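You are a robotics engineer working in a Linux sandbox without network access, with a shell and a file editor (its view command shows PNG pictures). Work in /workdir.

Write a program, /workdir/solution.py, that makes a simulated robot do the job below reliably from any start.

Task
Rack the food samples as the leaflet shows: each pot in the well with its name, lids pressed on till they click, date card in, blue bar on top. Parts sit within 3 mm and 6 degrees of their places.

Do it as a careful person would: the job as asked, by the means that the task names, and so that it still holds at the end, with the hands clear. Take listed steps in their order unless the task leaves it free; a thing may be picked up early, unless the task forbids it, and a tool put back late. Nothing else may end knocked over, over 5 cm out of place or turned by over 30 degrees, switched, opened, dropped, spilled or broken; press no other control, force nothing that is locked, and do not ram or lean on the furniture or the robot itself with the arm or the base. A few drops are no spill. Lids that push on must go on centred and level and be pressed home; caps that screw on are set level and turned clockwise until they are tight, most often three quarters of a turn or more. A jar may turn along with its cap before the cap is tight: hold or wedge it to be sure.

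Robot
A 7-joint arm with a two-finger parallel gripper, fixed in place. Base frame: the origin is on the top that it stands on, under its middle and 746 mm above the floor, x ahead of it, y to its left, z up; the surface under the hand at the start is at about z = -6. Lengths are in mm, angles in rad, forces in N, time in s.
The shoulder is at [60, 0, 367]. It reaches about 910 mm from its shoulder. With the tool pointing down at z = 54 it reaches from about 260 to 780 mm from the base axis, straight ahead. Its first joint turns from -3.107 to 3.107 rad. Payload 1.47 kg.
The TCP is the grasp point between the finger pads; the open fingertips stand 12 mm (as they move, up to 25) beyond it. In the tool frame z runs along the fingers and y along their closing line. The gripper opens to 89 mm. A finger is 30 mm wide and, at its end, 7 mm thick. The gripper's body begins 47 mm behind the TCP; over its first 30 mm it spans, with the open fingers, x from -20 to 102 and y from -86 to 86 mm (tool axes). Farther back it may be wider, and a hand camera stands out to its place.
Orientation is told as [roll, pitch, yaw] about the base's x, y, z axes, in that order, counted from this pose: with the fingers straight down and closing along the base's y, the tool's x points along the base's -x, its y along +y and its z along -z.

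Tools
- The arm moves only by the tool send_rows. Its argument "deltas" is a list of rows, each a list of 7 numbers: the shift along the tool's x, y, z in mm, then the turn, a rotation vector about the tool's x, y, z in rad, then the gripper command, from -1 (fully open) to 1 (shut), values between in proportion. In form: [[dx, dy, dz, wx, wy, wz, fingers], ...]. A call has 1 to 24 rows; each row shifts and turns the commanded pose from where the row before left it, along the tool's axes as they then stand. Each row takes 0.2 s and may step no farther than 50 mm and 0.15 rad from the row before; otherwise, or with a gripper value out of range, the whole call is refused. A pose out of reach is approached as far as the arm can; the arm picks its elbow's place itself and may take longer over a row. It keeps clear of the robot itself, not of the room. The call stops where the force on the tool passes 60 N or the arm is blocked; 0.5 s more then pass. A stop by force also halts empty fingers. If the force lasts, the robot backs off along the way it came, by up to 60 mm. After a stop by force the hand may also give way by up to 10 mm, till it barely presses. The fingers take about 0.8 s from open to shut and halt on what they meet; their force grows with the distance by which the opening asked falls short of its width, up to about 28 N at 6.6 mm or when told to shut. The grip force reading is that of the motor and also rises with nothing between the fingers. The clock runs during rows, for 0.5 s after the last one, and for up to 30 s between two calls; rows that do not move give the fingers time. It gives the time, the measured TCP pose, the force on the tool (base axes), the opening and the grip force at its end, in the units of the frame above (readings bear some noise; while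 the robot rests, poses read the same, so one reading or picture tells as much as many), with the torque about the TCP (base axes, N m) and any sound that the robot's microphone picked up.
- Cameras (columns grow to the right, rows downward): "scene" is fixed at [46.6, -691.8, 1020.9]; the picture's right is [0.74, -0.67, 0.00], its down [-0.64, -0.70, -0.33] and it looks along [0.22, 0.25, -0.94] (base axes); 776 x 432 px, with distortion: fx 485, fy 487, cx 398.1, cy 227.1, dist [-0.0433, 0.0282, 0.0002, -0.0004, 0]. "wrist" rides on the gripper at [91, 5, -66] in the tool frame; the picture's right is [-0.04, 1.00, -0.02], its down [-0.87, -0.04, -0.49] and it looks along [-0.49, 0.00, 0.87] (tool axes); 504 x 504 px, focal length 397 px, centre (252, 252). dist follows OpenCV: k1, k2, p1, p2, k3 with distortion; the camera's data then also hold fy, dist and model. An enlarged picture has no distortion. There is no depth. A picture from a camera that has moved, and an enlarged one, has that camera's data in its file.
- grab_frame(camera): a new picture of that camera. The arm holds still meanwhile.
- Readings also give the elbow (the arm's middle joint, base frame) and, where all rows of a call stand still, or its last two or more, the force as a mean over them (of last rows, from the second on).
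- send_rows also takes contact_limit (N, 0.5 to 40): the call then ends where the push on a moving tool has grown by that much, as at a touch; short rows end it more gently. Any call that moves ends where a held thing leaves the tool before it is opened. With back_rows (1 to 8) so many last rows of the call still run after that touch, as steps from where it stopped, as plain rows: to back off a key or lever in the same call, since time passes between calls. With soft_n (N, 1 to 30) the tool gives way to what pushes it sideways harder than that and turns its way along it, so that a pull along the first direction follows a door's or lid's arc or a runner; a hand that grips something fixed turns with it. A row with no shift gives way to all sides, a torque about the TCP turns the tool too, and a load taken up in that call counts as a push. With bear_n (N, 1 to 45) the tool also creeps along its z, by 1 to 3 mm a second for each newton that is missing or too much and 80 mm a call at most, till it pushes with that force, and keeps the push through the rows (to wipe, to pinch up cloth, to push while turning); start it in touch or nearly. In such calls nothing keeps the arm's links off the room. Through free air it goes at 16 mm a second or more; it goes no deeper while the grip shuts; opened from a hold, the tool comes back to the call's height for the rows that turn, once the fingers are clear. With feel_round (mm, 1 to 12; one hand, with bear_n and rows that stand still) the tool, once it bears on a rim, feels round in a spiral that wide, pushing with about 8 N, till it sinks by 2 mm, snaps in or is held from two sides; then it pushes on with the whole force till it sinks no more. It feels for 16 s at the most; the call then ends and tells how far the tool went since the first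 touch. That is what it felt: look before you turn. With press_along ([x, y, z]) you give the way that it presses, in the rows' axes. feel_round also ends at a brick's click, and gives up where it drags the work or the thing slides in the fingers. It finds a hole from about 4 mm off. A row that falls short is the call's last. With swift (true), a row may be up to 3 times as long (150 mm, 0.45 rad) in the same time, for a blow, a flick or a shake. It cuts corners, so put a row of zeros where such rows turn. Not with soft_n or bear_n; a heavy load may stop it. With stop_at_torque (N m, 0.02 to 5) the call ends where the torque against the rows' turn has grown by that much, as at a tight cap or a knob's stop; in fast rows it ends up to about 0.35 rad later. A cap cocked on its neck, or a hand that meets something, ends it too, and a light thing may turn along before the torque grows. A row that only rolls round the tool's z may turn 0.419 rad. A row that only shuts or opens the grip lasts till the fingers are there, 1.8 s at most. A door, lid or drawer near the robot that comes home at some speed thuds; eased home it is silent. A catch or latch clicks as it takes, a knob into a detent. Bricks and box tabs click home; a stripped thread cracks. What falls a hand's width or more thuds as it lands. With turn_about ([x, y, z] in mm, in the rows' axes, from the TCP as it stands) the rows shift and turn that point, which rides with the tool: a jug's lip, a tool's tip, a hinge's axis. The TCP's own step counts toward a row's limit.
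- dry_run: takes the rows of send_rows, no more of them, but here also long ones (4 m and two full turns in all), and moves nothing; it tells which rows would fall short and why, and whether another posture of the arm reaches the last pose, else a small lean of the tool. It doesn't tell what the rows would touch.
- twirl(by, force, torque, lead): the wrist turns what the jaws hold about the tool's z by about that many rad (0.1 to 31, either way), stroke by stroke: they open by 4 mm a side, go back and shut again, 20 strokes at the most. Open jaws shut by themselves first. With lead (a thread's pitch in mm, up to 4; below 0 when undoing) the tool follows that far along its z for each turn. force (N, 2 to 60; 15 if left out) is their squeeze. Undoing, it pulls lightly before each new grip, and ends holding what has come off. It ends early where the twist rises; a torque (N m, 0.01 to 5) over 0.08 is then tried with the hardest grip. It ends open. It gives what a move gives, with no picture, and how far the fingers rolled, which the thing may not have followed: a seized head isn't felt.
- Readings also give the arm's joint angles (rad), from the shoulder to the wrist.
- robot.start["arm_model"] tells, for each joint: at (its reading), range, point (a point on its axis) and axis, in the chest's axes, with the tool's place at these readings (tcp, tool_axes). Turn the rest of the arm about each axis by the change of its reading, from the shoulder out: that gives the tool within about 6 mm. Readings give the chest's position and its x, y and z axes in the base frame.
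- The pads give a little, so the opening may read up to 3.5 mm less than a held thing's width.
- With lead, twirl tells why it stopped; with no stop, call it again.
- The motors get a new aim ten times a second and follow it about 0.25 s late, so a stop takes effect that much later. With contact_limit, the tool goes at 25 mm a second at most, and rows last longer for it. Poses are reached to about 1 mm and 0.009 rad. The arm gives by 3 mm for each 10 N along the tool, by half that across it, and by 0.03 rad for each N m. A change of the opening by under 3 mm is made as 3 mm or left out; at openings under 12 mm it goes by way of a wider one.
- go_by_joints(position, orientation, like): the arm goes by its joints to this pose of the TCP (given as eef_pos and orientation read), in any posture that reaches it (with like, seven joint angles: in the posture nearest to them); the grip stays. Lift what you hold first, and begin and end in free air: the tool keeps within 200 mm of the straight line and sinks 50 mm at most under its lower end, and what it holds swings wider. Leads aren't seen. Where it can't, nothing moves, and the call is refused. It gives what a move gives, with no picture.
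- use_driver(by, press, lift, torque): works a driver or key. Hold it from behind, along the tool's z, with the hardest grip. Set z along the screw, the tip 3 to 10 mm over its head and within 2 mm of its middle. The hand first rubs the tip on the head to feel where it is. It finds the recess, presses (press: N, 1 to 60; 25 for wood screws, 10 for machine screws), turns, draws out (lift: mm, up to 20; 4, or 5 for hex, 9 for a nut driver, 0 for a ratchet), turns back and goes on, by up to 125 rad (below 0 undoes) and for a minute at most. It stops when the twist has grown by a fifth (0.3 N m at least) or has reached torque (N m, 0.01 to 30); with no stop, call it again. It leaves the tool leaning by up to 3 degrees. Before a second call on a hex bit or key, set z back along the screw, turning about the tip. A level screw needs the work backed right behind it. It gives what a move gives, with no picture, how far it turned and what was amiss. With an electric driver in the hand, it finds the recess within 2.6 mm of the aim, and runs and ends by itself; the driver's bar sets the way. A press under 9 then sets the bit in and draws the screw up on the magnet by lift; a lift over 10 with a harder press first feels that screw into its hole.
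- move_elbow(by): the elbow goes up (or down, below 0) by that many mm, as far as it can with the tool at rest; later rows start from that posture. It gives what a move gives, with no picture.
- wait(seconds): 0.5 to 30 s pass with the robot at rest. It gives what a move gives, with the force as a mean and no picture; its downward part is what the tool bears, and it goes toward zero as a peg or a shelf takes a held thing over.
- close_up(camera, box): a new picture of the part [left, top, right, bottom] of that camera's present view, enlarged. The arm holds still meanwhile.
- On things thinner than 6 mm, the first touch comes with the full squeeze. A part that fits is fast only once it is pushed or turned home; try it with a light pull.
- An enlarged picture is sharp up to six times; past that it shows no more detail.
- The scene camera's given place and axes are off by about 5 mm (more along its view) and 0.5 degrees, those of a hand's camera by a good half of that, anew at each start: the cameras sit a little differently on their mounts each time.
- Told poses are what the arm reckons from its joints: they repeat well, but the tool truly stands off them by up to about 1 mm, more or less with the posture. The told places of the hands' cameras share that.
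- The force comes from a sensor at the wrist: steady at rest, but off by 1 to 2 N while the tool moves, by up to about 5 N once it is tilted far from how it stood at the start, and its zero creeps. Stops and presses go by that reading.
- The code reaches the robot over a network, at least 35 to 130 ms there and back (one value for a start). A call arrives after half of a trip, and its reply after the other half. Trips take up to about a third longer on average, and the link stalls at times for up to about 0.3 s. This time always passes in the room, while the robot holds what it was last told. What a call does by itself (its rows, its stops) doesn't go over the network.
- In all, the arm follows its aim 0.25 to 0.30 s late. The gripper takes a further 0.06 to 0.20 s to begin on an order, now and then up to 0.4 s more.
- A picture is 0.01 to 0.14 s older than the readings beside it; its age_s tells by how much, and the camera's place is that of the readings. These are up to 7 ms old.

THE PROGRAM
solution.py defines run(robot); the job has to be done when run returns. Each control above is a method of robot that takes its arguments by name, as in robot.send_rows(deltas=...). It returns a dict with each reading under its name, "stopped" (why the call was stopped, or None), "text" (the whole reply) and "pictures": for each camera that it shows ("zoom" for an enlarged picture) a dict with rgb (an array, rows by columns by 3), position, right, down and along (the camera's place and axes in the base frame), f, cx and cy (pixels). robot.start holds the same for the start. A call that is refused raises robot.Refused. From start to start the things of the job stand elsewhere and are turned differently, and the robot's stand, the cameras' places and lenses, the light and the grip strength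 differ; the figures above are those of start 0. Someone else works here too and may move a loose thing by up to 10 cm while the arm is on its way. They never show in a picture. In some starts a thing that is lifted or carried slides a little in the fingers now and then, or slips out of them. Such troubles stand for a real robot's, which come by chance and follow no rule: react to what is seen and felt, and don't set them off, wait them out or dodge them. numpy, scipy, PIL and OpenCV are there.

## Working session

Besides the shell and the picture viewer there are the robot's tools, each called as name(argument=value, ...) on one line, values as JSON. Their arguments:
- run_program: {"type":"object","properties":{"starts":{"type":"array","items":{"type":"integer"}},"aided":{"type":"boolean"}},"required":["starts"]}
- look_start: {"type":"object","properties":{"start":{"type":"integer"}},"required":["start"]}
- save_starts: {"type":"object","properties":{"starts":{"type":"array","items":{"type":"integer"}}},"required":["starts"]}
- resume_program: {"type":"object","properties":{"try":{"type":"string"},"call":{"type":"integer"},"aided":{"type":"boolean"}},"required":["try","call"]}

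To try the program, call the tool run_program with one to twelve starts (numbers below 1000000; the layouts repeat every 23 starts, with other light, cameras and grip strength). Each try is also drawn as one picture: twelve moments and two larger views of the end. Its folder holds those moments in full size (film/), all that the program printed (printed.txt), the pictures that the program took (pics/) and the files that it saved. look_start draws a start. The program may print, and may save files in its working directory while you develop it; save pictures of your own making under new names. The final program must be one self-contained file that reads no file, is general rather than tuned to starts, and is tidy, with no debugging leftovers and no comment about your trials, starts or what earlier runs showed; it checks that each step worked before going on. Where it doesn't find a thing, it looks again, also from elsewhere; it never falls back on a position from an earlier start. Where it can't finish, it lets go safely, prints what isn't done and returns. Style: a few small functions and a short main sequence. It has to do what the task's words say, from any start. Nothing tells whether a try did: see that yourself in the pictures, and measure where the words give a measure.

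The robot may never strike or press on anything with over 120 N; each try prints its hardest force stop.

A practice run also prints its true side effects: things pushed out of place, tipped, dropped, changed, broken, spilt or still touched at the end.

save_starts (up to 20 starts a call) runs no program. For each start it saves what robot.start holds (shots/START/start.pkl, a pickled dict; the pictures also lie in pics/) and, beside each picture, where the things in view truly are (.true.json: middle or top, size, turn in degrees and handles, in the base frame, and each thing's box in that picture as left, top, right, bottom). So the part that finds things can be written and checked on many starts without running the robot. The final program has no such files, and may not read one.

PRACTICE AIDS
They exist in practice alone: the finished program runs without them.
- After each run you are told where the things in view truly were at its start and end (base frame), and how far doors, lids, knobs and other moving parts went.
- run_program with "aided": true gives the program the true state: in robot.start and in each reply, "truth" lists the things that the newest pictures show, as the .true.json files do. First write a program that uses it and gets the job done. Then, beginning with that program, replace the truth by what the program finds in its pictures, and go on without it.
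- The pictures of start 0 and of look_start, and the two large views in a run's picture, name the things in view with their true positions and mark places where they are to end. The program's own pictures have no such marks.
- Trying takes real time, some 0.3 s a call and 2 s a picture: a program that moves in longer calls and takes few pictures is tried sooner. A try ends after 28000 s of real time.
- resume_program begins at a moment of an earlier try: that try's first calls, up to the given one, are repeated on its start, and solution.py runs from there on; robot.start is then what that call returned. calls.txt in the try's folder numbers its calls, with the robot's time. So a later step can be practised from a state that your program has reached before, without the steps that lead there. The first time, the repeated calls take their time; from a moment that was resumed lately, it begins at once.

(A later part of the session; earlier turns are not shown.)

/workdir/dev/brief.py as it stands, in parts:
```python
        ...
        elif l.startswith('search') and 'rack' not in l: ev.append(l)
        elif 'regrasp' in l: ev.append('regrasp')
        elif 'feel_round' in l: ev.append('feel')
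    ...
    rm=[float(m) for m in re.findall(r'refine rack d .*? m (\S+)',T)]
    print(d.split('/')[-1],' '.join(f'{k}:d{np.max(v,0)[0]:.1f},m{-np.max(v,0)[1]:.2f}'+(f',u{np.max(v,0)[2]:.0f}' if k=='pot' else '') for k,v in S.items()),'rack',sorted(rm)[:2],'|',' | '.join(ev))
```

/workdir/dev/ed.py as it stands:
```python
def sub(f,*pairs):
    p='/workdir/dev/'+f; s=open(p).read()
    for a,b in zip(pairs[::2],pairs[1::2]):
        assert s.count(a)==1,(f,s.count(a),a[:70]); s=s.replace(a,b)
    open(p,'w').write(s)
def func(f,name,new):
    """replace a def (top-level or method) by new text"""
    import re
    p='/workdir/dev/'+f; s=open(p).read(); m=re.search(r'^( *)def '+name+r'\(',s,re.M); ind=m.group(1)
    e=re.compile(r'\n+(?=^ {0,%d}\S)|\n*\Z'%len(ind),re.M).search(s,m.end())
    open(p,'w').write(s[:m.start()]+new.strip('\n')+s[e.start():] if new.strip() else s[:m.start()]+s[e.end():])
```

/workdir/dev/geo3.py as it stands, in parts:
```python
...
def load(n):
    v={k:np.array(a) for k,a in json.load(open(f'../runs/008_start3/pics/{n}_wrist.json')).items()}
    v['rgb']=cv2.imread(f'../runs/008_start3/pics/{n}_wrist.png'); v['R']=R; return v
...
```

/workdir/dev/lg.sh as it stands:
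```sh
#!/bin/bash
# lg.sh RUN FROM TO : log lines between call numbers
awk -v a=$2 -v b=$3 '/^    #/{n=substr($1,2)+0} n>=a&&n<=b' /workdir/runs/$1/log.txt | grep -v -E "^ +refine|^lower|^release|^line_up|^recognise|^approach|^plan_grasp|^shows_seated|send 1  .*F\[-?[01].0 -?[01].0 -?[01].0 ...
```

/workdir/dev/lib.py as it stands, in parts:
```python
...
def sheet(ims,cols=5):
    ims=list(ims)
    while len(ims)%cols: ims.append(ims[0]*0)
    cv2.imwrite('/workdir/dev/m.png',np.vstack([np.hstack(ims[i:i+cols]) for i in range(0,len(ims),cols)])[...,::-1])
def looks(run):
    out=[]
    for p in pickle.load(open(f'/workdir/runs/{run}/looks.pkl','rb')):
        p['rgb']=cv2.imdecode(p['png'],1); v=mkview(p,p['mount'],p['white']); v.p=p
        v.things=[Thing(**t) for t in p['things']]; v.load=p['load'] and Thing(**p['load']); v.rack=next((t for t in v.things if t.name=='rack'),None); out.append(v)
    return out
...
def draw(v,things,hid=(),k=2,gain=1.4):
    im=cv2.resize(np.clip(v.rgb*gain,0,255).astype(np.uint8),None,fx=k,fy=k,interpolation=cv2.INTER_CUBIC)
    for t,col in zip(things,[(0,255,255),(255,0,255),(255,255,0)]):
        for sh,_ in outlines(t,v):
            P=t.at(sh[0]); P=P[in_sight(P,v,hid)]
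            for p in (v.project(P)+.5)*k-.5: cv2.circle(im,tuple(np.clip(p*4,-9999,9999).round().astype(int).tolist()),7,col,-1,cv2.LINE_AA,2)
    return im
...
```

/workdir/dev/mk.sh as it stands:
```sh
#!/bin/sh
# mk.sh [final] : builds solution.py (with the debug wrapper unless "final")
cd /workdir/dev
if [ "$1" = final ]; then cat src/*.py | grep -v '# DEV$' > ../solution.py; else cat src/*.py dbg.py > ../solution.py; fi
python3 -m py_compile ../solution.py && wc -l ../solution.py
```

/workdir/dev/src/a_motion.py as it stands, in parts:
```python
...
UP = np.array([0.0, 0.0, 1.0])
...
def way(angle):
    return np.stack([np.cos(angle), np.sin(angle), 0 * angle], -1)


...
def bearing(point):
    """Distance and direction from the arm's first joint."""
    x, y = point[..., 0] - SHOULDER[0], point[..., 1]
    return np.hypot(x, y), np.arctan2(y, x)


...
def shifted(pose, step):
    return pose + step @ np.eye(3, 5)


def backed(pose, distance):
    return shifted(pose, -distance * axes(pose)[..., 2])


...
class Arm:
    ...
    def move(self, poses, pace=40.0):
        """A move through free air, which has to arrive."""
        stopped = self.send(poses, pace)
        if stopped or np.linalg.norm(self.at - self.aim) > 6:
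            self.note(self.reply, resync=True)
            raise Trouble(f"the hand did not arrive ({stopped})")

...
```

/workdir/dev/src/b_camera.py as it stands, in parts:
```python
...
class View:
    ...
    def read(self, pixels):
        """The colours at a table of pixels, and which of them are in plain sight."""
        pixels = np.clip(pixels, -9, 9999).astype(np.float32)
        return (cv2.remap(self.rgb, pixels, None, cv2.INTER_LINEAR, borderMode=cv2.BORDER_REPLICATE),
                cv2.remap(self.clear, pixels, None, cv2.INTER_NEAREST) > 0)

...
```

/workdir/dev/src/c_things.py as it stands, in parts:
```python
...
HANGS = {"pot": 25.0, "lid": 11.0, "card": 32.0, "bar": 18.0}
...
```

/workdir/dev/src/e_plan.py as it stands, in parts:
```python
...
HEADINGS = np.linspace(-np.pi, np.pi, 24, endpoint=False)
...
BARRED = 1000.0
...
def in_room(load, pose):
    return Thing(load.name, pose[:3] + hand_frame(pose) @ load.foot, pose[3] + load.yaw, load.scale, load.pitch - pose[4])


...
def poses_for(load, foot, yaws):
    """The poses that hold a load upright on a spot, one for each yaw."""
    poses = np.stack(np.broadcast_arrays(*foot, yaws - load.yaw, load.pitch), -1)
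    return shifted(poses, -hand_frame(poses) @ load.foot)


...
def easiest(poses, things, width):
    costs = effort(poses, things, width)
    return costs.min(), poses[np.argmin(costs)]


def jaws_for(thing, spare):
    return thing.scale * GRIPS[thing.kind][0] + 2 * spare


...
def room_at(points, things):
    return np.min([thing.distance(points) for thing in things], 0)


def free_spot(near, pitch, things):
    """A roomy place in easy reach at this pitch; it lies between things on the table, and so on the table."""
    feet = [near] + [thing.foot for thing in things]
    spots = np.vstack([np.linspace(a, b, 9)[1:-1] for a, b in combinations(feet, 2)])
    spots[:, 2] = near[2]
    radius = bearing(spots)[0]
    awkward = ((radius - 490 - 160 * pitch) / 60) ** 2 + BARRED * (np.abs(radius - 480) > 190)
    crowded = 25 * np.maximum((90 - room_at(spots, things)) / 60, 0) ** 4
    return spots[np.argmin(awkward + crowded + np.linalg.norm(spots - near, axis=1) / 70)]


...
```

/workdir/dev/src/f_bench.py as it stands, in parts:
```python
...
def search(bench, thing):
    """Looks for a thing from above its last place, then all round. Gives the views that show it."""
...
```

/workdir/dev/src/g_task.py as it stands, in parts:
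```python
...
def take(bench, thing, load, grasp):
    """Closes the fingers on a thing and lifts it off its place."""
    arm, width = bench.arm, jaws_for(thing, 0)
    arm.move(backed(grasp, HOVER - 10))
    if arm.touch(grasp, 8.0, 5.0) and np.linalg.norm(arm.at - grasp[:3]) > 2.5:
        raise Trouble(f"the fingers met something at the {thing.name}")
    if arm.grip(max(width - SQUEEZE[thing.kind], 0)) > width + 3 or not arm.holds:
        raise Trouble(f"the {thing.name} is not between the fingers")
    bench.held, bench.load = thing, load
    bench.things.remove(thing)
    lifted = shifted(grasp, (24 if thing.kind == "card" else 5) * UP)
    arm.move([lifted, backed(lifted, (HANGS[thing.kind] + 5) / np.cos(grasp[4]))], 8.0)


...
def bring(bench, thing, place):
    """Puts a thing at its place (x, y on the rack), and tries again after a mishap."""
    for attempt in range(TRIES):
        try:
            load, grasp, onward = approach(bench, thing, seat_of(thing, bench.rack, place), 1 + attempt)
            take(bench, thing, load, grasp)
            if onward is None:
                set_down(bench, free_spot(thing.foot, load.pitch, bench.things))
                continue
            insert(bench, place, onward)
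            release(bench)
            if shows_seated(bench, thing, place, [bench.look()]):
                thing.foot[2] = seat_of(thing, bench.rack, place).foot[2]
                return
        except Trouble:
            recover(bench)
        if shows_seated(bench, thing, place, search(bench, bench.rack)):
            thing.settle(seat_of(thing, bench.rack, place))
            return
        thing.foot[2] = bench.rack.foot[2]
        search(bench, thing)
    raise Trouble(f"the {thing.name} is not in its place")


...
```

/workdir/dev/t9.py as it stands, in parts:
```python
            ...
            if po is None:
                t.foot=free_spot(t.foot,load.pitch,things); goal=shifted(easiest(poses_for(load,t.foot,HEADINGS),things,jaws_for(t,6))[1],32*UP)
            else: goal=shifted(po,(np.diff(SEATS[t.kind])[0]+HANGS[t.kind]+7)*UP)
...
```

```bash
cd /workdir/dev && cat > e1.py <<'E'
from ed import *
func('src/e_plan.py','free_spot','''def free_spot(near, load, things):
    """A roomy place in easy reach to set a load down; it lies between things on the table, and so on the table."""
    feet = [near] + [thing.foot for thing in things]
    spots = np.vstack([np.linspace(a, b, 9)[1:-1] for a, b in combinations(feet, 2)])
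    spots[:, 2] = near[2]
    radius = bearing(spots)[0]
    costs = (((radius - 490 - 160 * load.pitch) / 90) ** 2 + BARRED * (np.abs(radius - 480) > 190)
             + 25 * np.maximum((90 - room_at(spots, things)) / 60, 0) ** 4 + np.linalg.norm(spots - near, axis=1) / 70)
    best = np.argsort(costs)[:40]
    efforts = [easiest(poses_for(load, spot, HEADINGS), things, jaws_for(load, 6))[0] for spot in spots[best]]
    return spots[best[np.argmin(costs[best] + efforts)]]
''')
sub('src/g_task.py','free_spot(thing.foot, load.pitch,','free_spot(thing.foot, load,',
'''    lifted = shifted(grasp, (24 if thing.kind == "card" else 5) * UP)
    arm.move([lifted, backed(lifted, (HANGS[thing.kind] + 5) / np.cos(grasp[4]))], 8.0)''','''    lifted = shifted(grasp, (24 if thing.kind == "card" else 5) * UP)
    outward = max(-np.tan(grasp[4]), 0) * way(grasp[3])  # fingers that lean back may be under the robot's stand
    arm.move([lifted, shifted(lifted, (HANGS[thing.kind] + 5) * (UP + outward))], 8.0)''')
E
python3 e1.py; sed -i 's/free_spot(t.foot,load.pitch,/free_spot(t.foot,load,/' t9.py; python3 t9.py 22 21 15; ./mk.sh; python3 smoke.py
```

```text
22 stew pitch 0.4 r 762.0 > 473.0 room 57.0 rows 25
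22 beetroot pitch 0.4 r 777.0 > 382.0 room 66.0 rows 41
22 custard pitch 1.0 r 833.0 > 382.0 room 66.0 rows 35
22 lid pitch -0.3 r 227.0 > 298.0 room 66.0 rows 9
22 lid pitch -0.4 r 253.0 > 306.0 room 82.0 rows 28
22 lid pitch -0.4 r 206.0 > 306.0 room 86.0 rows 10
21 peas pitch -0.4 r 213.0 > 415.0 room 78.0 rows 24
21 beetroot pitch -0.8 r 107.0 > 351.0 room 80.0 rows 56
15 beetroot pitch 0.9 r 835.0 > 651.0 room 59.0 rows 12
15 custard pitch 0.6 r 798.0 > 592.0 room 62.0 rows 18
1304 ../solution.py
smoke done
```

run_program(starts=[6,5,12,0,2,3], aided=true)

```text
start 6: the program ran to its end; ended at 372 s after 210 calls; force stops 0; side effects: none; picture: runs/023_start6/film.png
truly, at the start (base frame, mm): sample rack middle [237.0, -252.0, 44.0], turned -96.0 degrees; stew sample pot middle [426.0, -89.0, 28.0], turned 170.0 degrees; rice sample pot middle [478.0, -8.0, 28.0], turned 13.0 degrees; peas sample pot middle [424.0, 86.0, 28.0], turned -63.0 degrees; beetroot sample pot middle [179.0, 42.0, 28.0], turned -109.0 degrees; date card middle [346.0, -331.0, 59.0], turned -84.0 degrees; keeper bar middle [131.0, -202.0, 15.0], turned -104.0 degrees; pot lid middle [81.0, -449.0, 6.0], turned -81.0 degrees; pot lid middle [151.0, -478.0, 6.0], turned 0.0 degrees; pot lid middle [-10.0, -569.0, 6.0], turned -121.0 degrees; pot lid middle [51.0, -266.0, 6.0], turned 68.0 degrees; pot lid middle [340.0, -465.0, 6.0], turned 144.0 degrees; leaflet middle [544.0, -320.0, 134.0], turned -105.0 degrees; card stand middle [343.0, -332.0, 12.0], turned -84.0 degrees
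truly, at the end (base frame, mm): sample rack middle [237.0, -252.0, 44.0], turned -96.0 degrees; stew sample pot middle [253.0, -135.0, 39.0], turned 43.0 degrees; rice sample pot middle [245.0, -193.0, 39.0], turned -83.0 degrees; peas sample pot middle [240.0, -254.0, 39.0], turned -173.0 degrees; beetroot sample pot middle [234.0, -312.0, 39.0], turned 156.0 degrees; custard sample pot middle [349.0, 31.0, 20.0], turned 165.0 degrees; date card middle [346.0, -331.0, 59.0], turned -84.0 degrees; keeper bar middle [131.0, -202.0, 15.0], turned -104.0 degrees; pot lid middle [81.0, -449.0, 6.0], turned -81.0 degrees; pot lid middle [151.0, -478.0, 6.0], turned 0.0 degrees; pot lid middle [-10.0, -569.0, 6.0], turned -121.0 degrees; pot lid middle [51.0, -266.0, 6.0], turned 68.0 degrees; pot lid middle [340.0, -465.0, 6.0], turned 144.0 degrees
Stopped: the custard was not found. Not done: pots, lids, date card, bar.

start 5: the program ran to its end; ended at 622 s after 386 calls; force stops 0; side effects: none; picture: runs/023_start5/film.png
truly, at the start (base frame, mm): sample rack middle [401.0, 309.0, 45.0], turned 0.0 degrees; stew sample pot middle [76.0, 441.0, 28.0], turned 107.0 degrees; rice sample pot middle [262.0, 126.0, 28.0], turned -66.0 degrees; peas sample pot middle [7.0, 400.0, 28.0], turned -22.0 degrees; beetroot sample pot middle [156.0, 400.0, 28.0], turned 92.0 degrees; custard sample pot middle [68.0, 256.0, 28.0], turned -39.0 degrees; date card middle [467.0, 441.0, 61.0], turned 4.0 degrees; keeper bar middle [419.0, 207.0, 14.0], turned 2.0 degrees; pot lid middle [656.0, 277.0, 5.0], turned 21.0 degrees; pot lid middle [793.0, 384.0, 5.0], turned 36.0 degrees; pot lid middle [660.0, 412.0, 5.0], turned -68.0 degrees;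 pot lid middle [395.0, 58.0, 5.0], turned -109.0 degrees; pot lid middle [673.0, 71.0, 5.0], turned -150.0 degrees
truly, at the end (base frame, mm): sample rack middle [401.0, 309.0, 45.0], turned 0.0 degrees; stew sample pot middle [275.0, 310.0, 40.0], turned 94.0 degrees; date card middle [401.0, 362.0, 69.0], turned 0.0 degrees; keeper bar middle [400.0, 311.0, 90.0], turned -180.0 degrees; pot lid middle [337.0, 310.0, 65.0], turned -10.0 degrees; pot lid middle [463.0, 311.0, 65.0], turned 36.0 degrees; pot lid middle [275.0, 310.0, 65.0], turned -99.0 degrees; pot lid middle [525.0, 312.0, 65.0], turned -124.0 degrees; pot lid middle [400.0, 311.0, 65.0], turned -151.0 degrees; card stand middle [468.0, 438.0, 10.0], turned 4.0 degrees; leaflet middle [332.0, 612.0, 141.0], turned 4.0 degrees

start 12: the program ran to its end; ended at 675 s after 383 calls; force stops 1, the hardest at 74 N; side effects: sample bar is still touched; picture: runs/023_start12/film.png
truly, at the start (base frame, mm): sample rack middle [294.0, 318.0, 41.0], turned -1.0 degrees; stew sample pot middle [-8.0, 273.0, 25.0], turned -145.0 degrees; rice sample pot middle [198.0, 451.0, 25.0], turned 133.0 degrees; peas sample pot middle [89.0, 424.0, 25.0], turned 167.0 degrees; beetroot sample pot middle [302.0, 77.0, 25.0], turned 88.0 degrees; custard sample pot middle [-66.0, 367.0, 25.0], turned -116.0 degrees; date card middle [358.0, 517.0, 54.0], turned 14.0 degrees; keeper bar middle [255.0, 193.0, 14.0], turned 14.0 degrees; pot lid middle [586.0, 272.0, 6.0], turned 141.0 degrees; pot lid middle [694.0, 245.0, 6.0], turned -151.0 degrees; pot lid middle [600.0, 187.0, 6.0], turned -68.0 degrees; pot lid middle [662.0, 357.0, 6.0], turned -161.0 degrees; pot lid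 middle [496.0, 540.0, 6.0], turned -41.0 degrees; leaflet middle [210.0, 645.0, 123.0], turned 4.0 degrees
truly, at the end (base frame, mm): sample rack middle [294.0, 317.0, 41.0], turned -1.0 degrees; beetroot sample pot middle [349.0, 317.0, 36.0], turned 76.0 degrees; custard sample pot middle [403.0, 318.0, 36.0], turned 149.0 degrees; date card middle [294.0, 362.0, 61.0], turned -1.0 degrees; keeper bar middle [251.0, 199.0, 70.0], turned -177.0 degrees; pot lid middle [295.0, 319.0, 58.0], turned -166.0 degrees; pot lid middle [349.0, 317.0, 58.0], turned -77.0 degrees; pot lid middle [403.0, 318.0, 58.0], turned 176.0 degrees; card stand middle [295.0, 503.0, 11.0], turned -11.0 degrees
Stopped: the hand did not arrive (stopped in row 11: the force on the tool passed its limit at 74 N (the readings are from after the stop); the commanded pose is now the measured one). Not done: bar.

start 0: the program ran to its end; ended at 674 s after 388 calls; force stops 0; side effects: none; picture: runs/023_start0/film.png
truly, at the start (base frame, mm): sample rack middle [253.0, -333.0, 40.0], turned -79.0 degrees; stew sample pot middle [359.0, -131.0, 23.0], turned 37.0 degrees; peas sample pot middle [352.0, -231.0, 23.0], turned -46.0 degrees; beetroot sample pot middle [26.0, -331.0, 23.0], turned -102.0 degrees; custard sample pot middle [426.0, 1.0, 23.0], turned 34.0 degrees; date card middle [411.0, -461.0, 55.0], turned -103.0 degrees; keeper bar middle [115.0, -350.0, 10.0], turned -77.0 degrees; pot lid middle [46.0, -435.0, 1.0], turned -53.0 degrees; pot lid middle [331.0, -614.0, 1.0], turned -14.0 degrees; pot lid middle [126.0, -572.0, 1.0], turned -23.0 degrees; pot lid middle [434.0, -730.0, 1.0], turned -56.0 degrees; pot lid middle [110.0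, -724.0, 1.0], turned 114.0 degrees; card stand middle [409.0, -460.0, 6.0], turned -103.0 degrees
truly, at the end (base frame, mm): sample rack middle [253.0, -333.0, 40.0], turned -79.0 degrees; stew sample pot middle [232.0, -217.0, 34.0], turned -6.0 degrees; rice sample pot middle [243.0, -273.0, 34.0], turned -103.0 degrees; peas sample pot middle [254.0, -332.0, 34.0], turned -81.0 degrees; beetroot sample pot middle [264.0, -391.0, 34.0], turned -92.0 degrees; custard sample pot middle [276.0, -449.0, 34.0], turned -45.0 degrees; date card middle [303.0, -325.0, 62.0], turned -79.0 degrees; keeper bar middle [256.0, -334.0, 82.0], turned 101.0 degrees; pot lid middle [232.0, -217.0, 59.0], turned -29.0 degrees; pot lid middle [264.0, -391.0, 59.0], turned -33.0 degrees; pot lid middle [276.0, -449.0, 59.0], turned -12.0 degrees; pot lid middle [243.0, -273.0, 59.0], turned -60.0 degrees; pot lid middle [254.0, -332.0, 59.0], turned 122.0 degrees; card stand middle [409.0, -460.0, 6.0], turned -103.0 degrees; leaflet middle [560.0, -321.0, 131.0], turned -86.0 degrees
Stopped: the hand did not arrive (None). Not done: bar.

start 2: the program ran to its end; ended at 661 s after 408 calls; force stops 0; side effects: none; picture: runs/023_start2/film.png
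truly, at the start (base frame, mm): sample rack middle [202.0, -401.0, 40.0], turned -92.0 degrees; stew sample pot middle [75.0, -154.0, 23.0], turned -6.0 degrees; rice sample pot middle [345.0, -162.0, 23.0], turned 45.0 degrees; peas sample pot middle [315.0, -300.0, 23.0], turned -69.0 degrees; beetroot sample pot middle [108.0, -248.0, 23.0], turned -74.0 degrees; custard sample pot middle [201.0, -103.0, 23.0], turned -81.0 degrees; date card middle [321.0, -550.0, 55.0], turned -94.0 degrees; keeper bar middle [11.0, -497.0, 10.0], turned -106.0 degrees; pot lid middle [280.0, -643.0, 1.0], turned -123.0 degrees; pot lid middle [147.0, -764.0, 1.0], turned 53.0 degrees; pot lid middle [54.0, -625.0, 1.0], turned 96.0 degrees; pot lid middle [346.0, -720.0, 1.0], turned -61.0 degrees; pot lid middle [343.0, -391.0, 1.0], turned 61.0 degrees; card stand middle [319.0, -550.0, 6.0], turned -94.0 degrees; leaflet middle [501.0, -297.0, 131.0], turned -98.0 degrees
truly, at the end (base frame, mm): sample rack middle [199.0, -401.0, 40.0], turned -91.0 degrees; stew sample pot middle [204.0, -280.0, 34.0], turned 8.0 degrees; rice sample pot middle [203.0, -340.0, 34.0], turned 11.0 degrees; peas sample pot middle [201.0, -400.0, 34.0], turned -116.0 degrees; beetroot sample pot middle [200.0, -460.0, 34.0], turned -91.0 degrees; custard sample pot middle [198.0, -520.0, 34.0], turned -169.0 degrees; date card middle [248.0, -402.0, 62.0], turned -92.0 degrees; keeper bar middle [201.0, -401.0, 82.0], turned -91.0 degrees; pot lid middle [201.0, -400.0, 59.0], turned -125.0 degrees; pot lid middle [203.0, -340.0, 59.0], turned 13.0 degrees; pot lid middle [200.0, -460.0, 59.0], turned 49.0 degrees; pot lid middle [204.0, -280.0, 59.0], turned -14.0 degrees; pot lid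 middle [198.0, -520.0, 59.0], turned 149.0 degrees; leaflet middle [501.0, -297.0, 131.0], turned -98.0 degrees; card stand middle [319.0, -550.0, 6.0], turned -94.0 degrees

start 3: the program ran to its end; ended at 598 s after 399 calls; force stops 0; side effects: none; picture: runs/023_start3/film.png
truly, at the start (base frame, mm): sample rack middle [456.0, -108.0, 39.0], turned -46.0 degrees; stew sample pot middle [447.0, 88.0, 22.0], turned -95.0 degrees; rice sample pot middle [260.0, 178.0, 22.0], turned 22.0 degrees; peas sample pot middle [223.0, -158.0, 22.0], turned 110.0 degrees; beetroot sample pot middle [329.0, 150.0, 22.0], turned 142.0 degrees; custard sample pot middle [236.0, -22.0, 22.0], turned -62.0 degrees; date card middle [621.0, -94.0, 53.0], turned -40.0 degrees; keeper bar middle [396.0, -187.0, 9.0], turned -45.0 degrees; pot lid middle [311.0, -211.0, 0.0], turned 97.0 degrees; pot lid middle [341.0, -335.0, 0.0], turned 78.0 degrees; pot lid middle [515.0, -366.0, 0.0], turned -150.0 degrees; pot lid middle [681.0, -372.0, 0.0], turned 87.0 degrees; pot lid middle [604.0, -424.0, 0.0], turned -155.0 degrees; card stand middle [623.0, -92.0, 5.0], turned -40.0 degrees; leaflet middle [647.0, 106.0, 129.0], turned -46.0 degrees
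truly, at the end (base frame, mm): sample rack middle [456.0, -108.0, 39.0], turned -46.0 degrees; stew sample pot middle [374.0, -20.0, 33.0], turned -109.0 degrees; rice sample pot middle [416.0, -62.0, 33.0], turned -45.0 degrees; peas sample pot middle [457.0, -106.0, 33.0], turned 114.0 degrees; beetroot sample pot middle [499.0, -148.0, 33.0], turned 62.0 degrees; custard sample pot middle [540.0, -191.0, 33.0], turned -60.0 degrees; date card middle [489.0, -76.0, 61.0], turned -46.0 degrees; keeper bar middle [459.0, -106.0, 81.0], turned 134.0 degrees; pot lid middle [416.0, -62.0, 58.0], turned 36.0 degrees; pot lid middle [374.0, -20.0, 58.0], turned 78.0 degrees; pot lid middle [499.0, -148.0, 58.0], turned -135.0 degrees; pot lid middle [457.0, -106.0, 58.0], turned 58.0 degrees; pot lid middle [540.0, -191.0, 58.0], turned -155.0 degrees; card stand middle [623.0, -92.0, 5.0], turned -40.0 degrees; leaflet middle [647.0, 106.0, 129.0], turned -46.0 degrees
```

```bash
cd /workdir/dev && sed -i "s/        elif 'regrasp' in l: ev.append('regrasp')/        elif 'regrasp' in l: ev.append('re')/; s/'rack',sorted(rm)\[:2\],//" brief.py; python3 brief.py '023_*' | cut -c1-700
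```

```text
023_start0 pot:d1.2,m0.78,u7 lid:d2.0,m0.05 card:d1.2,m0.97 bar:d1.7,m0.84 | re | lid 7.7 | feel | re | #176 approach the hand did not arrive (None) | search lid | re | re | bar 3.2 | feel | #387 search the hand did not arrive (None)
023_start12 pot:d1.7,m0.73,u8 lid:d2.4,m0.00 card:d0.8,m0.98 | cust 5.3 | feel | #138 approach the hand did not arrive (None) | search lid | lid 7.0 | feel | #248 take the lid is not between the fingers | search lid | search card | bar 15.2 | feel | bar 15.0 | feel | #375 insert the bar did not go in | #378 bar FORCE 74 | #378 set_down the hand did not arrive (stopped in row 11: the force on the tool  | #378 recover the hand did not arrive (stopped in row 11: the force on the tool p | #378 bar FORCE 74
023_start2 pot:d1.0,m0.70,u11 lid:d1.9,m0.95 card:d0.8,m0.93 bar:d0.7,m0.83 | re | re | re | lid 9.3 | feel | re | lid 8.4 | feel | lid 9.8 | feel
023_start3 pot:d1.7,m0.62,u91 lid:d2.1,m0.89 card:d1.1,m0.98 bar:d0.5,m0.80 | #68 take the hand did not arrive (stopped in row 5: the held thing left the too | search rice | re | re | cust 7.7 | re
023_start5 pot:d1.1,m0.73,u9 lid:d1.0,m0.91 card:d0.7,m0.98 bar:d0.6,m0.90 | re | beet 22.5 | feel | re | re
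023_start6 pot:d2.9,m0.58,u122 | rice 8.2 | feel | #89 approach the hand did not arrive (None) | search peas | re | #162 insert the hand did not arrive (stopped in row 16: the held thing left the  | search custard | #207 search the custard was not found
```

```bash
cd /workdir/dev && f(){ ./lg.sh $1 $2 $3 | grep -E "^#|stretch|above|moved|load" | cut -c1-170; echo; }; f 023_start0 174 176; f 023_start0 385 387; f 023_start12 136 138; f 023_start6 86 89; f 023_start6 160 162; f 023_start12 361 378
```

```text
-> [430.54 -723.27 21.61 -1.05 0.8] stretch 626 spin 0.1 regrasp
#176 send 17  t317 [411.2 -677.7 70.6] [0 0.8 2.1] F[0 0 0] w72.3/0 q[-1.2 1.2 0.2 1.4 0.3 -0.2 -0.5]  

moved keeper bar [255, -332, 124] [256, -334, 82] tilt 0
#387 send 13  t670 [329.3 -434.1 344.4] [0 0 2.19] F[0 0 0] w36.4/0 q[-0.8 0.1 -0.2 1.8 0 1.2 -0.1]  

-> [496.45 541.9 23.7 0.79 0] stretch 627 spin -0.1 
#138 send 9  t247 [483.9 547.6 94.2] [0 0 -2.3] F[0 0 0] w67.6/0 q[1.1 1.1 -0.3 1 0.3 1 -0.1]  

moved rice sample pot [246, -195, 86] [245, -193, 39] tilt 0
-> [422.99 83.66 56.4 0.26 0] stretch 303 spin 0 
#89 send 17  t170 [431.5 78.7 119] [0.04 0 -2.91] F[-1 0 0] w64.3/0 q[0.8 0.2 -0.5 2.6 0.1 0.4 -0.1]  

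#160 send 1  t298 [292.2 266.7 56.7] [0 0 -2.35] F[-1 0 1] w41.3/6 q[0.8 0.3 0 2.6 0 0.2 0.1]  
#161 send 5  t299 [291.1 266.6 91.8] [0 0 -2.35] F[0 0 0] w41.3/6 q[0.8 0.2 0 2.7 0 0.3 0.1]  
#162 send 24  t303 [360.9 17.4 92.5] [0 0 2.96] F[-1 0 0] w38.4/0 q[0.4 0.1 -0.3 2.8 0.1 0.2 0.2]  STOP stopped in row 16: the held thing left the tool

#362 send 1  t615 [293 319.4 140.4] [0.01 0 -1.6] F[0 -2 0] w25.2/28 q[1.3 0.1 -0.4 2.5 0.1 0.5 -0.7]  
#363 send 21 cl4 t618 [294 319.4 114.2] [0 0 -1.58] F[0 -1 1] w22.4/23 q[1.4 0.2 -0.4 2.5 0.2 0.4 -0.8]  TOUCH 13
-> above 15.2
#364 send 3 {'bear_n': 6, 'feel_round': 4} t636 [294.6 320.4 113.9] [0 0.01 -1.59] F[-1 -1 5] w22.4/23 q[1.4 0.2 -0.4 2.5 0.2 0.4 -0.8]  
#365 send 1  t636 [294.7 320.4 113.9] [0 0.01 -1.59] F[-1 -1 5] w22.4/23 q[1.4 0.2 -0.4 2.5 0.2 0.4 -0.8]  
moved keeper bar [291, 318, 113] [293, 317, 83] tilt 26
#367 send 2  t638 [294.6 319.5 123.1] [0 0.01 -1.59] F[0 -1 -1] w22.4/23 q[1.4 0.2 -0.4 2.5 0.2 0.4 -0.8]  
#368 send 1  t639 [294.7 319.6 123.2] [0 0.01 -1.59] F[0 -1 -1] w22.4/24 q[1.4 0.2 -0.4 2.5 0.2 0.4 -0.8]  
moved keeper bar [293, 317, 83] [293, 316, 92] tilt 26
-> load bar [0 0 -36.6] err[3.8 -1.6 9] tilt -0.5/0 true 26 dyaw 14
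#370 send 1  t640 [293.2 318.7 123.7] [0 0 -1.59] F[0 0 -1] w22.4/23 q[1.4 0.2 -0.4 2.5 0.2 0.4 -0.7]  
#371 send 13 cl4 t641 [293.3 319.5 114] [0 0 -1.59] F[0 -1 0] w22.4/23 q[1.4 0.2 -0.4 2.5 0.2 0.4 -0.8]  TOUCH 6
-> above 15
#372 send 3 {'bear_n': 6, 'feel_round': 4} t659 [294.8 319.9 113.9] [0 0 -1.6] F[-1 -1 5] w22.4/23 q[1.3 0.2 -0.3 2.5 0.2 0.4 -0.7]  
#373 send 1  t659 [294.8 320 113.9] [0 0 -1.6] F[0 0 4] w22.4/24 q[1.3 0.2 -0.3 2.5 0.2 0.4 -0.7]  
moved keeper bar [293, 316, 92] [294, 317, 83] tilt 25
#375 send 2  t661 [293 318.8 122.9] [0 0 -1.6] F[0 -1 -1] w22.4/23 q[1.3 0.2 -0.4 2.5 0.2 0.4 -0.7]  
#376 send 3  t662 [292.2 317.6 160.5] [0 0 -1.6] F[0 -1 -1] w22.4/24 q[1.3 0.1 -0.4 2.5 0 0.6 -0.6]  
#377 send 1  t663 [292.2 317.4 160.2] [0 0 -1.6] F[0 -1 -2] w22.4/24 q[1.3 0.1 -0.4 2.5 0 0.6 -0.6]  
#378 send 11  t666 [255.2 197.7 99.3] [-0.02 0.02 -1.34] F[0 -1 0] w24.4/28 q[1.3 0 -0.5 2.9 0.1 0.2 -1.1]  STOP stopped in row 11: the force on the tool passed its limit
```

```bash
cd /workdir/dev && f(){ ./lg.sh $1 $2 $3 | grep -E "^#|stretch|above|moved|load|look|err" | cut -c1-170; echo; }; f 023_start12 349 362; grep -h -A3 "^take \(stew\|rice\|peas\|beet\|cust\)" ../runs/02[23]_*/log.txt | grep -E "send 1  " | grep -oE "w4[0-9.]*/[0-9]+" | tr '\n' ' '; echo;  grep -h -A5 "^take bar" ../runs/0{19,22,23}_*/log.txt | grep -oE "w2[0-9.]*/[0-9]+|take" | tr '\n' ' '
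cat > t8.py <<'E'
from lib import *
A=looks('023_start12'); I=[v for v in A if v.p['call']>350]
sheet([draw(v,[in_room(v.load,v.p['pose'])] if v.load else [],k=1) for v in I[:3]],3)
E
python3 t8.py
```

```text
-> [253.27 193.66 34.7 4.96 0] stretch 215 spin -2.1 
#351 send 12  t594 [252.9 193.6 104.8] [0 0 1.81] F[0 -1 0] w44/0 q[0.9 -0.1 -0.2 2.9 0 0.3 2.1]  
look 59 #353
-> err[-0.6 0.6 -1.5] tilt 0/0 true 0 dyaw -0.3
#355 send 13 cl8 t599 [255.2 194.6 35] [0 0 1.8] F[0 -1 0] w44/0 q[0.8 0.3 0 2.9 0.2 -0.1 1.9]  
#356 send 1  t601 [255.1 194.4 34.9] [0 0 1.8] F[0 0 -1] w22/28 q[0.8 0.3 0 2.9 0.2 -0.1 1.9]  
#357 send 4  t602 [254.5 193.4 63] [0 0 1.8] F[0 0 -1] w22/28 q[0.9 0.2 -0.1 2.9 0.2 0.1 2]  
#358 send 24  t609 [280.3 258.9 174.1] [0 0 -2.93] F[0 -1 -1] w26.7/28 q[1.4 -0.2 -0.5 2.7 -0.2 0.6 0.8]  
#359 send 20  t613 [293.9 319 141.2] [0.01 0 -1.6] F[0 -2 -1] w25.2/28 q[1.3 0.1 -0.4 2.5 0.1 0.5 -0.7]  
#360 send 1  t614 [293.7 319 141.2] [0.01 0 -1.59] F[0 -2 0] w25.2/28 q[1.3 0.1 -0.4 2.5 0.1 0.5 -0.7]  
moved custard sample pot [402, 316, 36] [403, 319, 38] tilt 8
moved keeper bar [255, 193, 14] [291, 318, 113] tilt 26
look 60 #361
-> load bar [0 0 -36.6] err[1.1 -2.7 6] tilt 0/0 true 26 dyaw 13.7
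#362 send 1  t615 [293 319.4 140.4] [0.01 0 -1.6] F[0 -2 0] w25.2/28 q[1.3 0.1 -0.4 2.5 0.1 0.5 -0.7]  

w41.1/18 w40.8/18 w40.8/18 w40.8/18 w40.8/19 w40.3/9 w40.3/8 w43.9/18 w43.2/18 w43.9/18 w43.9/18 w43.2/18 w43.2/8 w43.3/19 w44.3/18 w43.3/19 w43.3/18 w40.3/0 w44.1/18 w44.1/19 w43.7/18 w43.7/19 w43.7/16 w43.7/9 w43.7/11 w43.7/9 w43.7/8 w44.8/21 w44.8/21 w44.5/21 w44.5/21 w43.5/6 w43.5/7 w41.3/19 w40.8/18 w41.3/18 w42.5/18 w42.0/19 w42.4/19 w42.4/17 w42.9/16 w42.9/18 w42.1/18 w42.1/10 w43.3/19 w42.9/18 w41.4/18 w42.9/18 w43.3/19 w42.2/9 w41.4/8 w42.4/17 w42.4/18 w42.8/18 w42.4/19 w42.4/18 w42.4/18 w41.2/6 w40.8/5 w44.8/20 w44.8/21 w44.5/21 w44.5/21 w43.5/6 w43.5/9 w41.5/19 w40.8/19 w41.3/19 w41.5/19 w41.3/19 w41.3/6 
take w24.1/25 w24.1/24 take w25.6/19 w25.6/19 take w22.2/20 w21.8/19 take w23.7/27 w23.7/27 take w25.2/24 w25.2/24 take w22.7/27 w22.7/27 take w25.6/27 w25.6/27 take w24.7/27 w24.7/28 take w22.0/28 w22.0/28 take w24.8/23 w24.8/24 take w24.4/27 w24.4/28 take w25.9/21 w25.9/21 
```

View /workdir/dev/m.png

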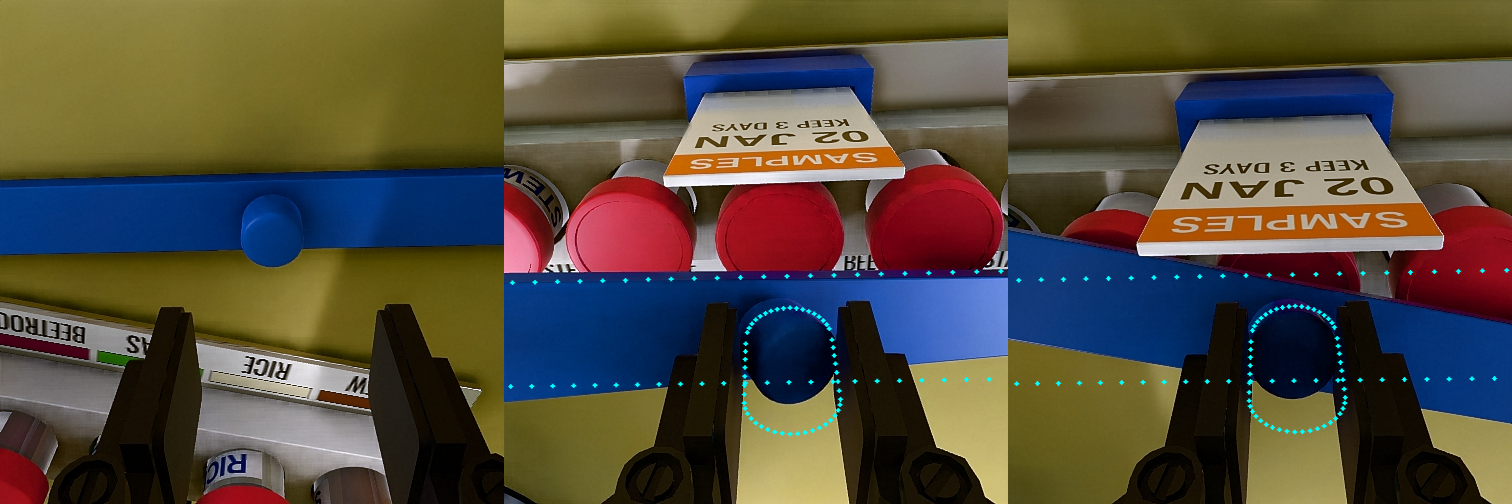

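```bash
cd /workdir/dev && cat > t8.py <<'E'
import glob,re
for d in sorted(glob.glob('/workdir/runs/019_*')+glob.glob('/workdir/runs/02[23]_*')):
    T=open(d+'/log.txt').read(); s=float(re.search(r'cal .* dyaw \S+ (\S+)',T)[1]); out=[]
    for m in re.finditer(r'^take (stew|rice|peas|beet|cust).*?(?=^release|^recover)',T,re.S|re.M):
        W=re.findall(r' w([\d.]+)/(\d+)',m[0])[1:]; a=re.findall(r'above (\S+)',m[0])
        out.append(f"{m[1][0]}{float(W[0][0])-(42*s-4.5):.1f}/{W[0][1]}>{W[-1][1]}"+(' LOST' if 'left the' in m[0] else f' ^{a[0]}' if a and float(a[0])>2.5 else ''))
    print(d[14:],f'{s:.2f}',' '.join(out))
E
python3 t8.py
```

```text
019_start1 1.01 s26.9/0>16 ^11.6 r26.1/0>18 r26.1/0>18 p26.1/0>16 b26.1/0>18 c26.9/0>7
019_start15 0.99 s27.0/0>18 r25.9/0>18 p27.0/0>18 b26.7/0>0 LOST b26.2/0>17 b26.2/0>18 c27.0/0>8 c26.7/0>6
019_start16 1.08 s26.1/0>4 r26.4/0>19 p26.7/0>4 b26.1/0>19 c26.7/0>7
019_start18 1.06 s26.7/0>19 r26.7/0>18 p26.0/0>18 p26.0/0>18 b26.0/0>18 c26.0/0>8
019_start22 1.06 s26.6/0>19 s26.2/0>0 s26.2/0>17
019_start5 1.08 s26.9/0>5 r26.3/0>21 r26.6/0>21 p26.6/0>21 ^21.8
019_start6 1.01 s26.8/0>18 r26.3/0>18 p26.1/0>18 b26.1/0>0 LOST b27.3/0>0 LOST b26.8/0>1 b26.3/0>0
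019_start7 0.93 s26.1/0>19 r26.9/0>5 p26.5/0>19 b26.9/0>18 c26.5/0>5
022_start15 0.99 s26.0/0>19 r26.3/0>18 p26.0/0>18 b26.8/0>18 b26.0/0>15 c26.8/0>8 c26.8/0>8
022_start18 1.06 s26.7/0>19 r26.7/0>18 p26.0/0>19 p26.0/0>18 b26.0/0>18 c26.0/0>7
022_start21 0.95 s26.6/0>18 r26.9/0>18 p25.9/0>18 p26.9/0>19 b26.9/0>18 b25.9/0>18 c26.9/0>8
022_start22 1.07 s26.5/0>19 s26.1/0>18 r26.1/0>19 p26.1/0>18 b26.1/0>0 b26.1/0>19 b26.9/0>18 b26.1/0>19 b26.5/0>19 b26.5/0>17 c26.5/0>9 c26.9/0>10 ^5.1 c26.5/0>9 c26.9/0>8
022_start5 1.08 s26.0/0>20 r26.6/0>20 r26.6/0>21 p26.6/0>21 b26.6/0>5 ^5.2 c26.3/0>7
022_start6 1.01 s26.8/0>18 ^5.7 r26.1/0>19 p27.3/0>19 b26.1/0>19 b26.3/0>0 LOST
023_start0 1.03 s25.8/0>18 r26.6/0>17 r26.6/0>17 p25.8/0>19 b26.4/0>18 c26.4/0>10
023_start12 0.93 s26.2/0>18 r27.0/0>18 p26.2/0>18 b26.2/0>18 c26.2/0>9 ^5.3
023_start2 1.04 s26.9/0>18 s26.1/0>18 r26.9/0>18 p26.1/0>18 b26.1/0>18 c26.1/0>8 c26.5/0>7
023_start3 1.03 s26.1/0>18 r26.9/0>0 LOST r26.9/0>18 p26.1/0>19 p26.9/0>17 b26.5/0>16 c26.9/0>5 ^7.7 c26.9/0>5
023_start5 1.08 s26.0/0>21 r26.6/0>20 r26.6/0>21 p26.6/0>21 b26.6/0>6 LOST c26.3/0>9
023_start6 1.01 s26.8/0>19 r26.3/0>18 ^8.2 p26.1/0>19 b26.1/0>19 b26.8/0>18 c26.3/0>0 LOST
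```

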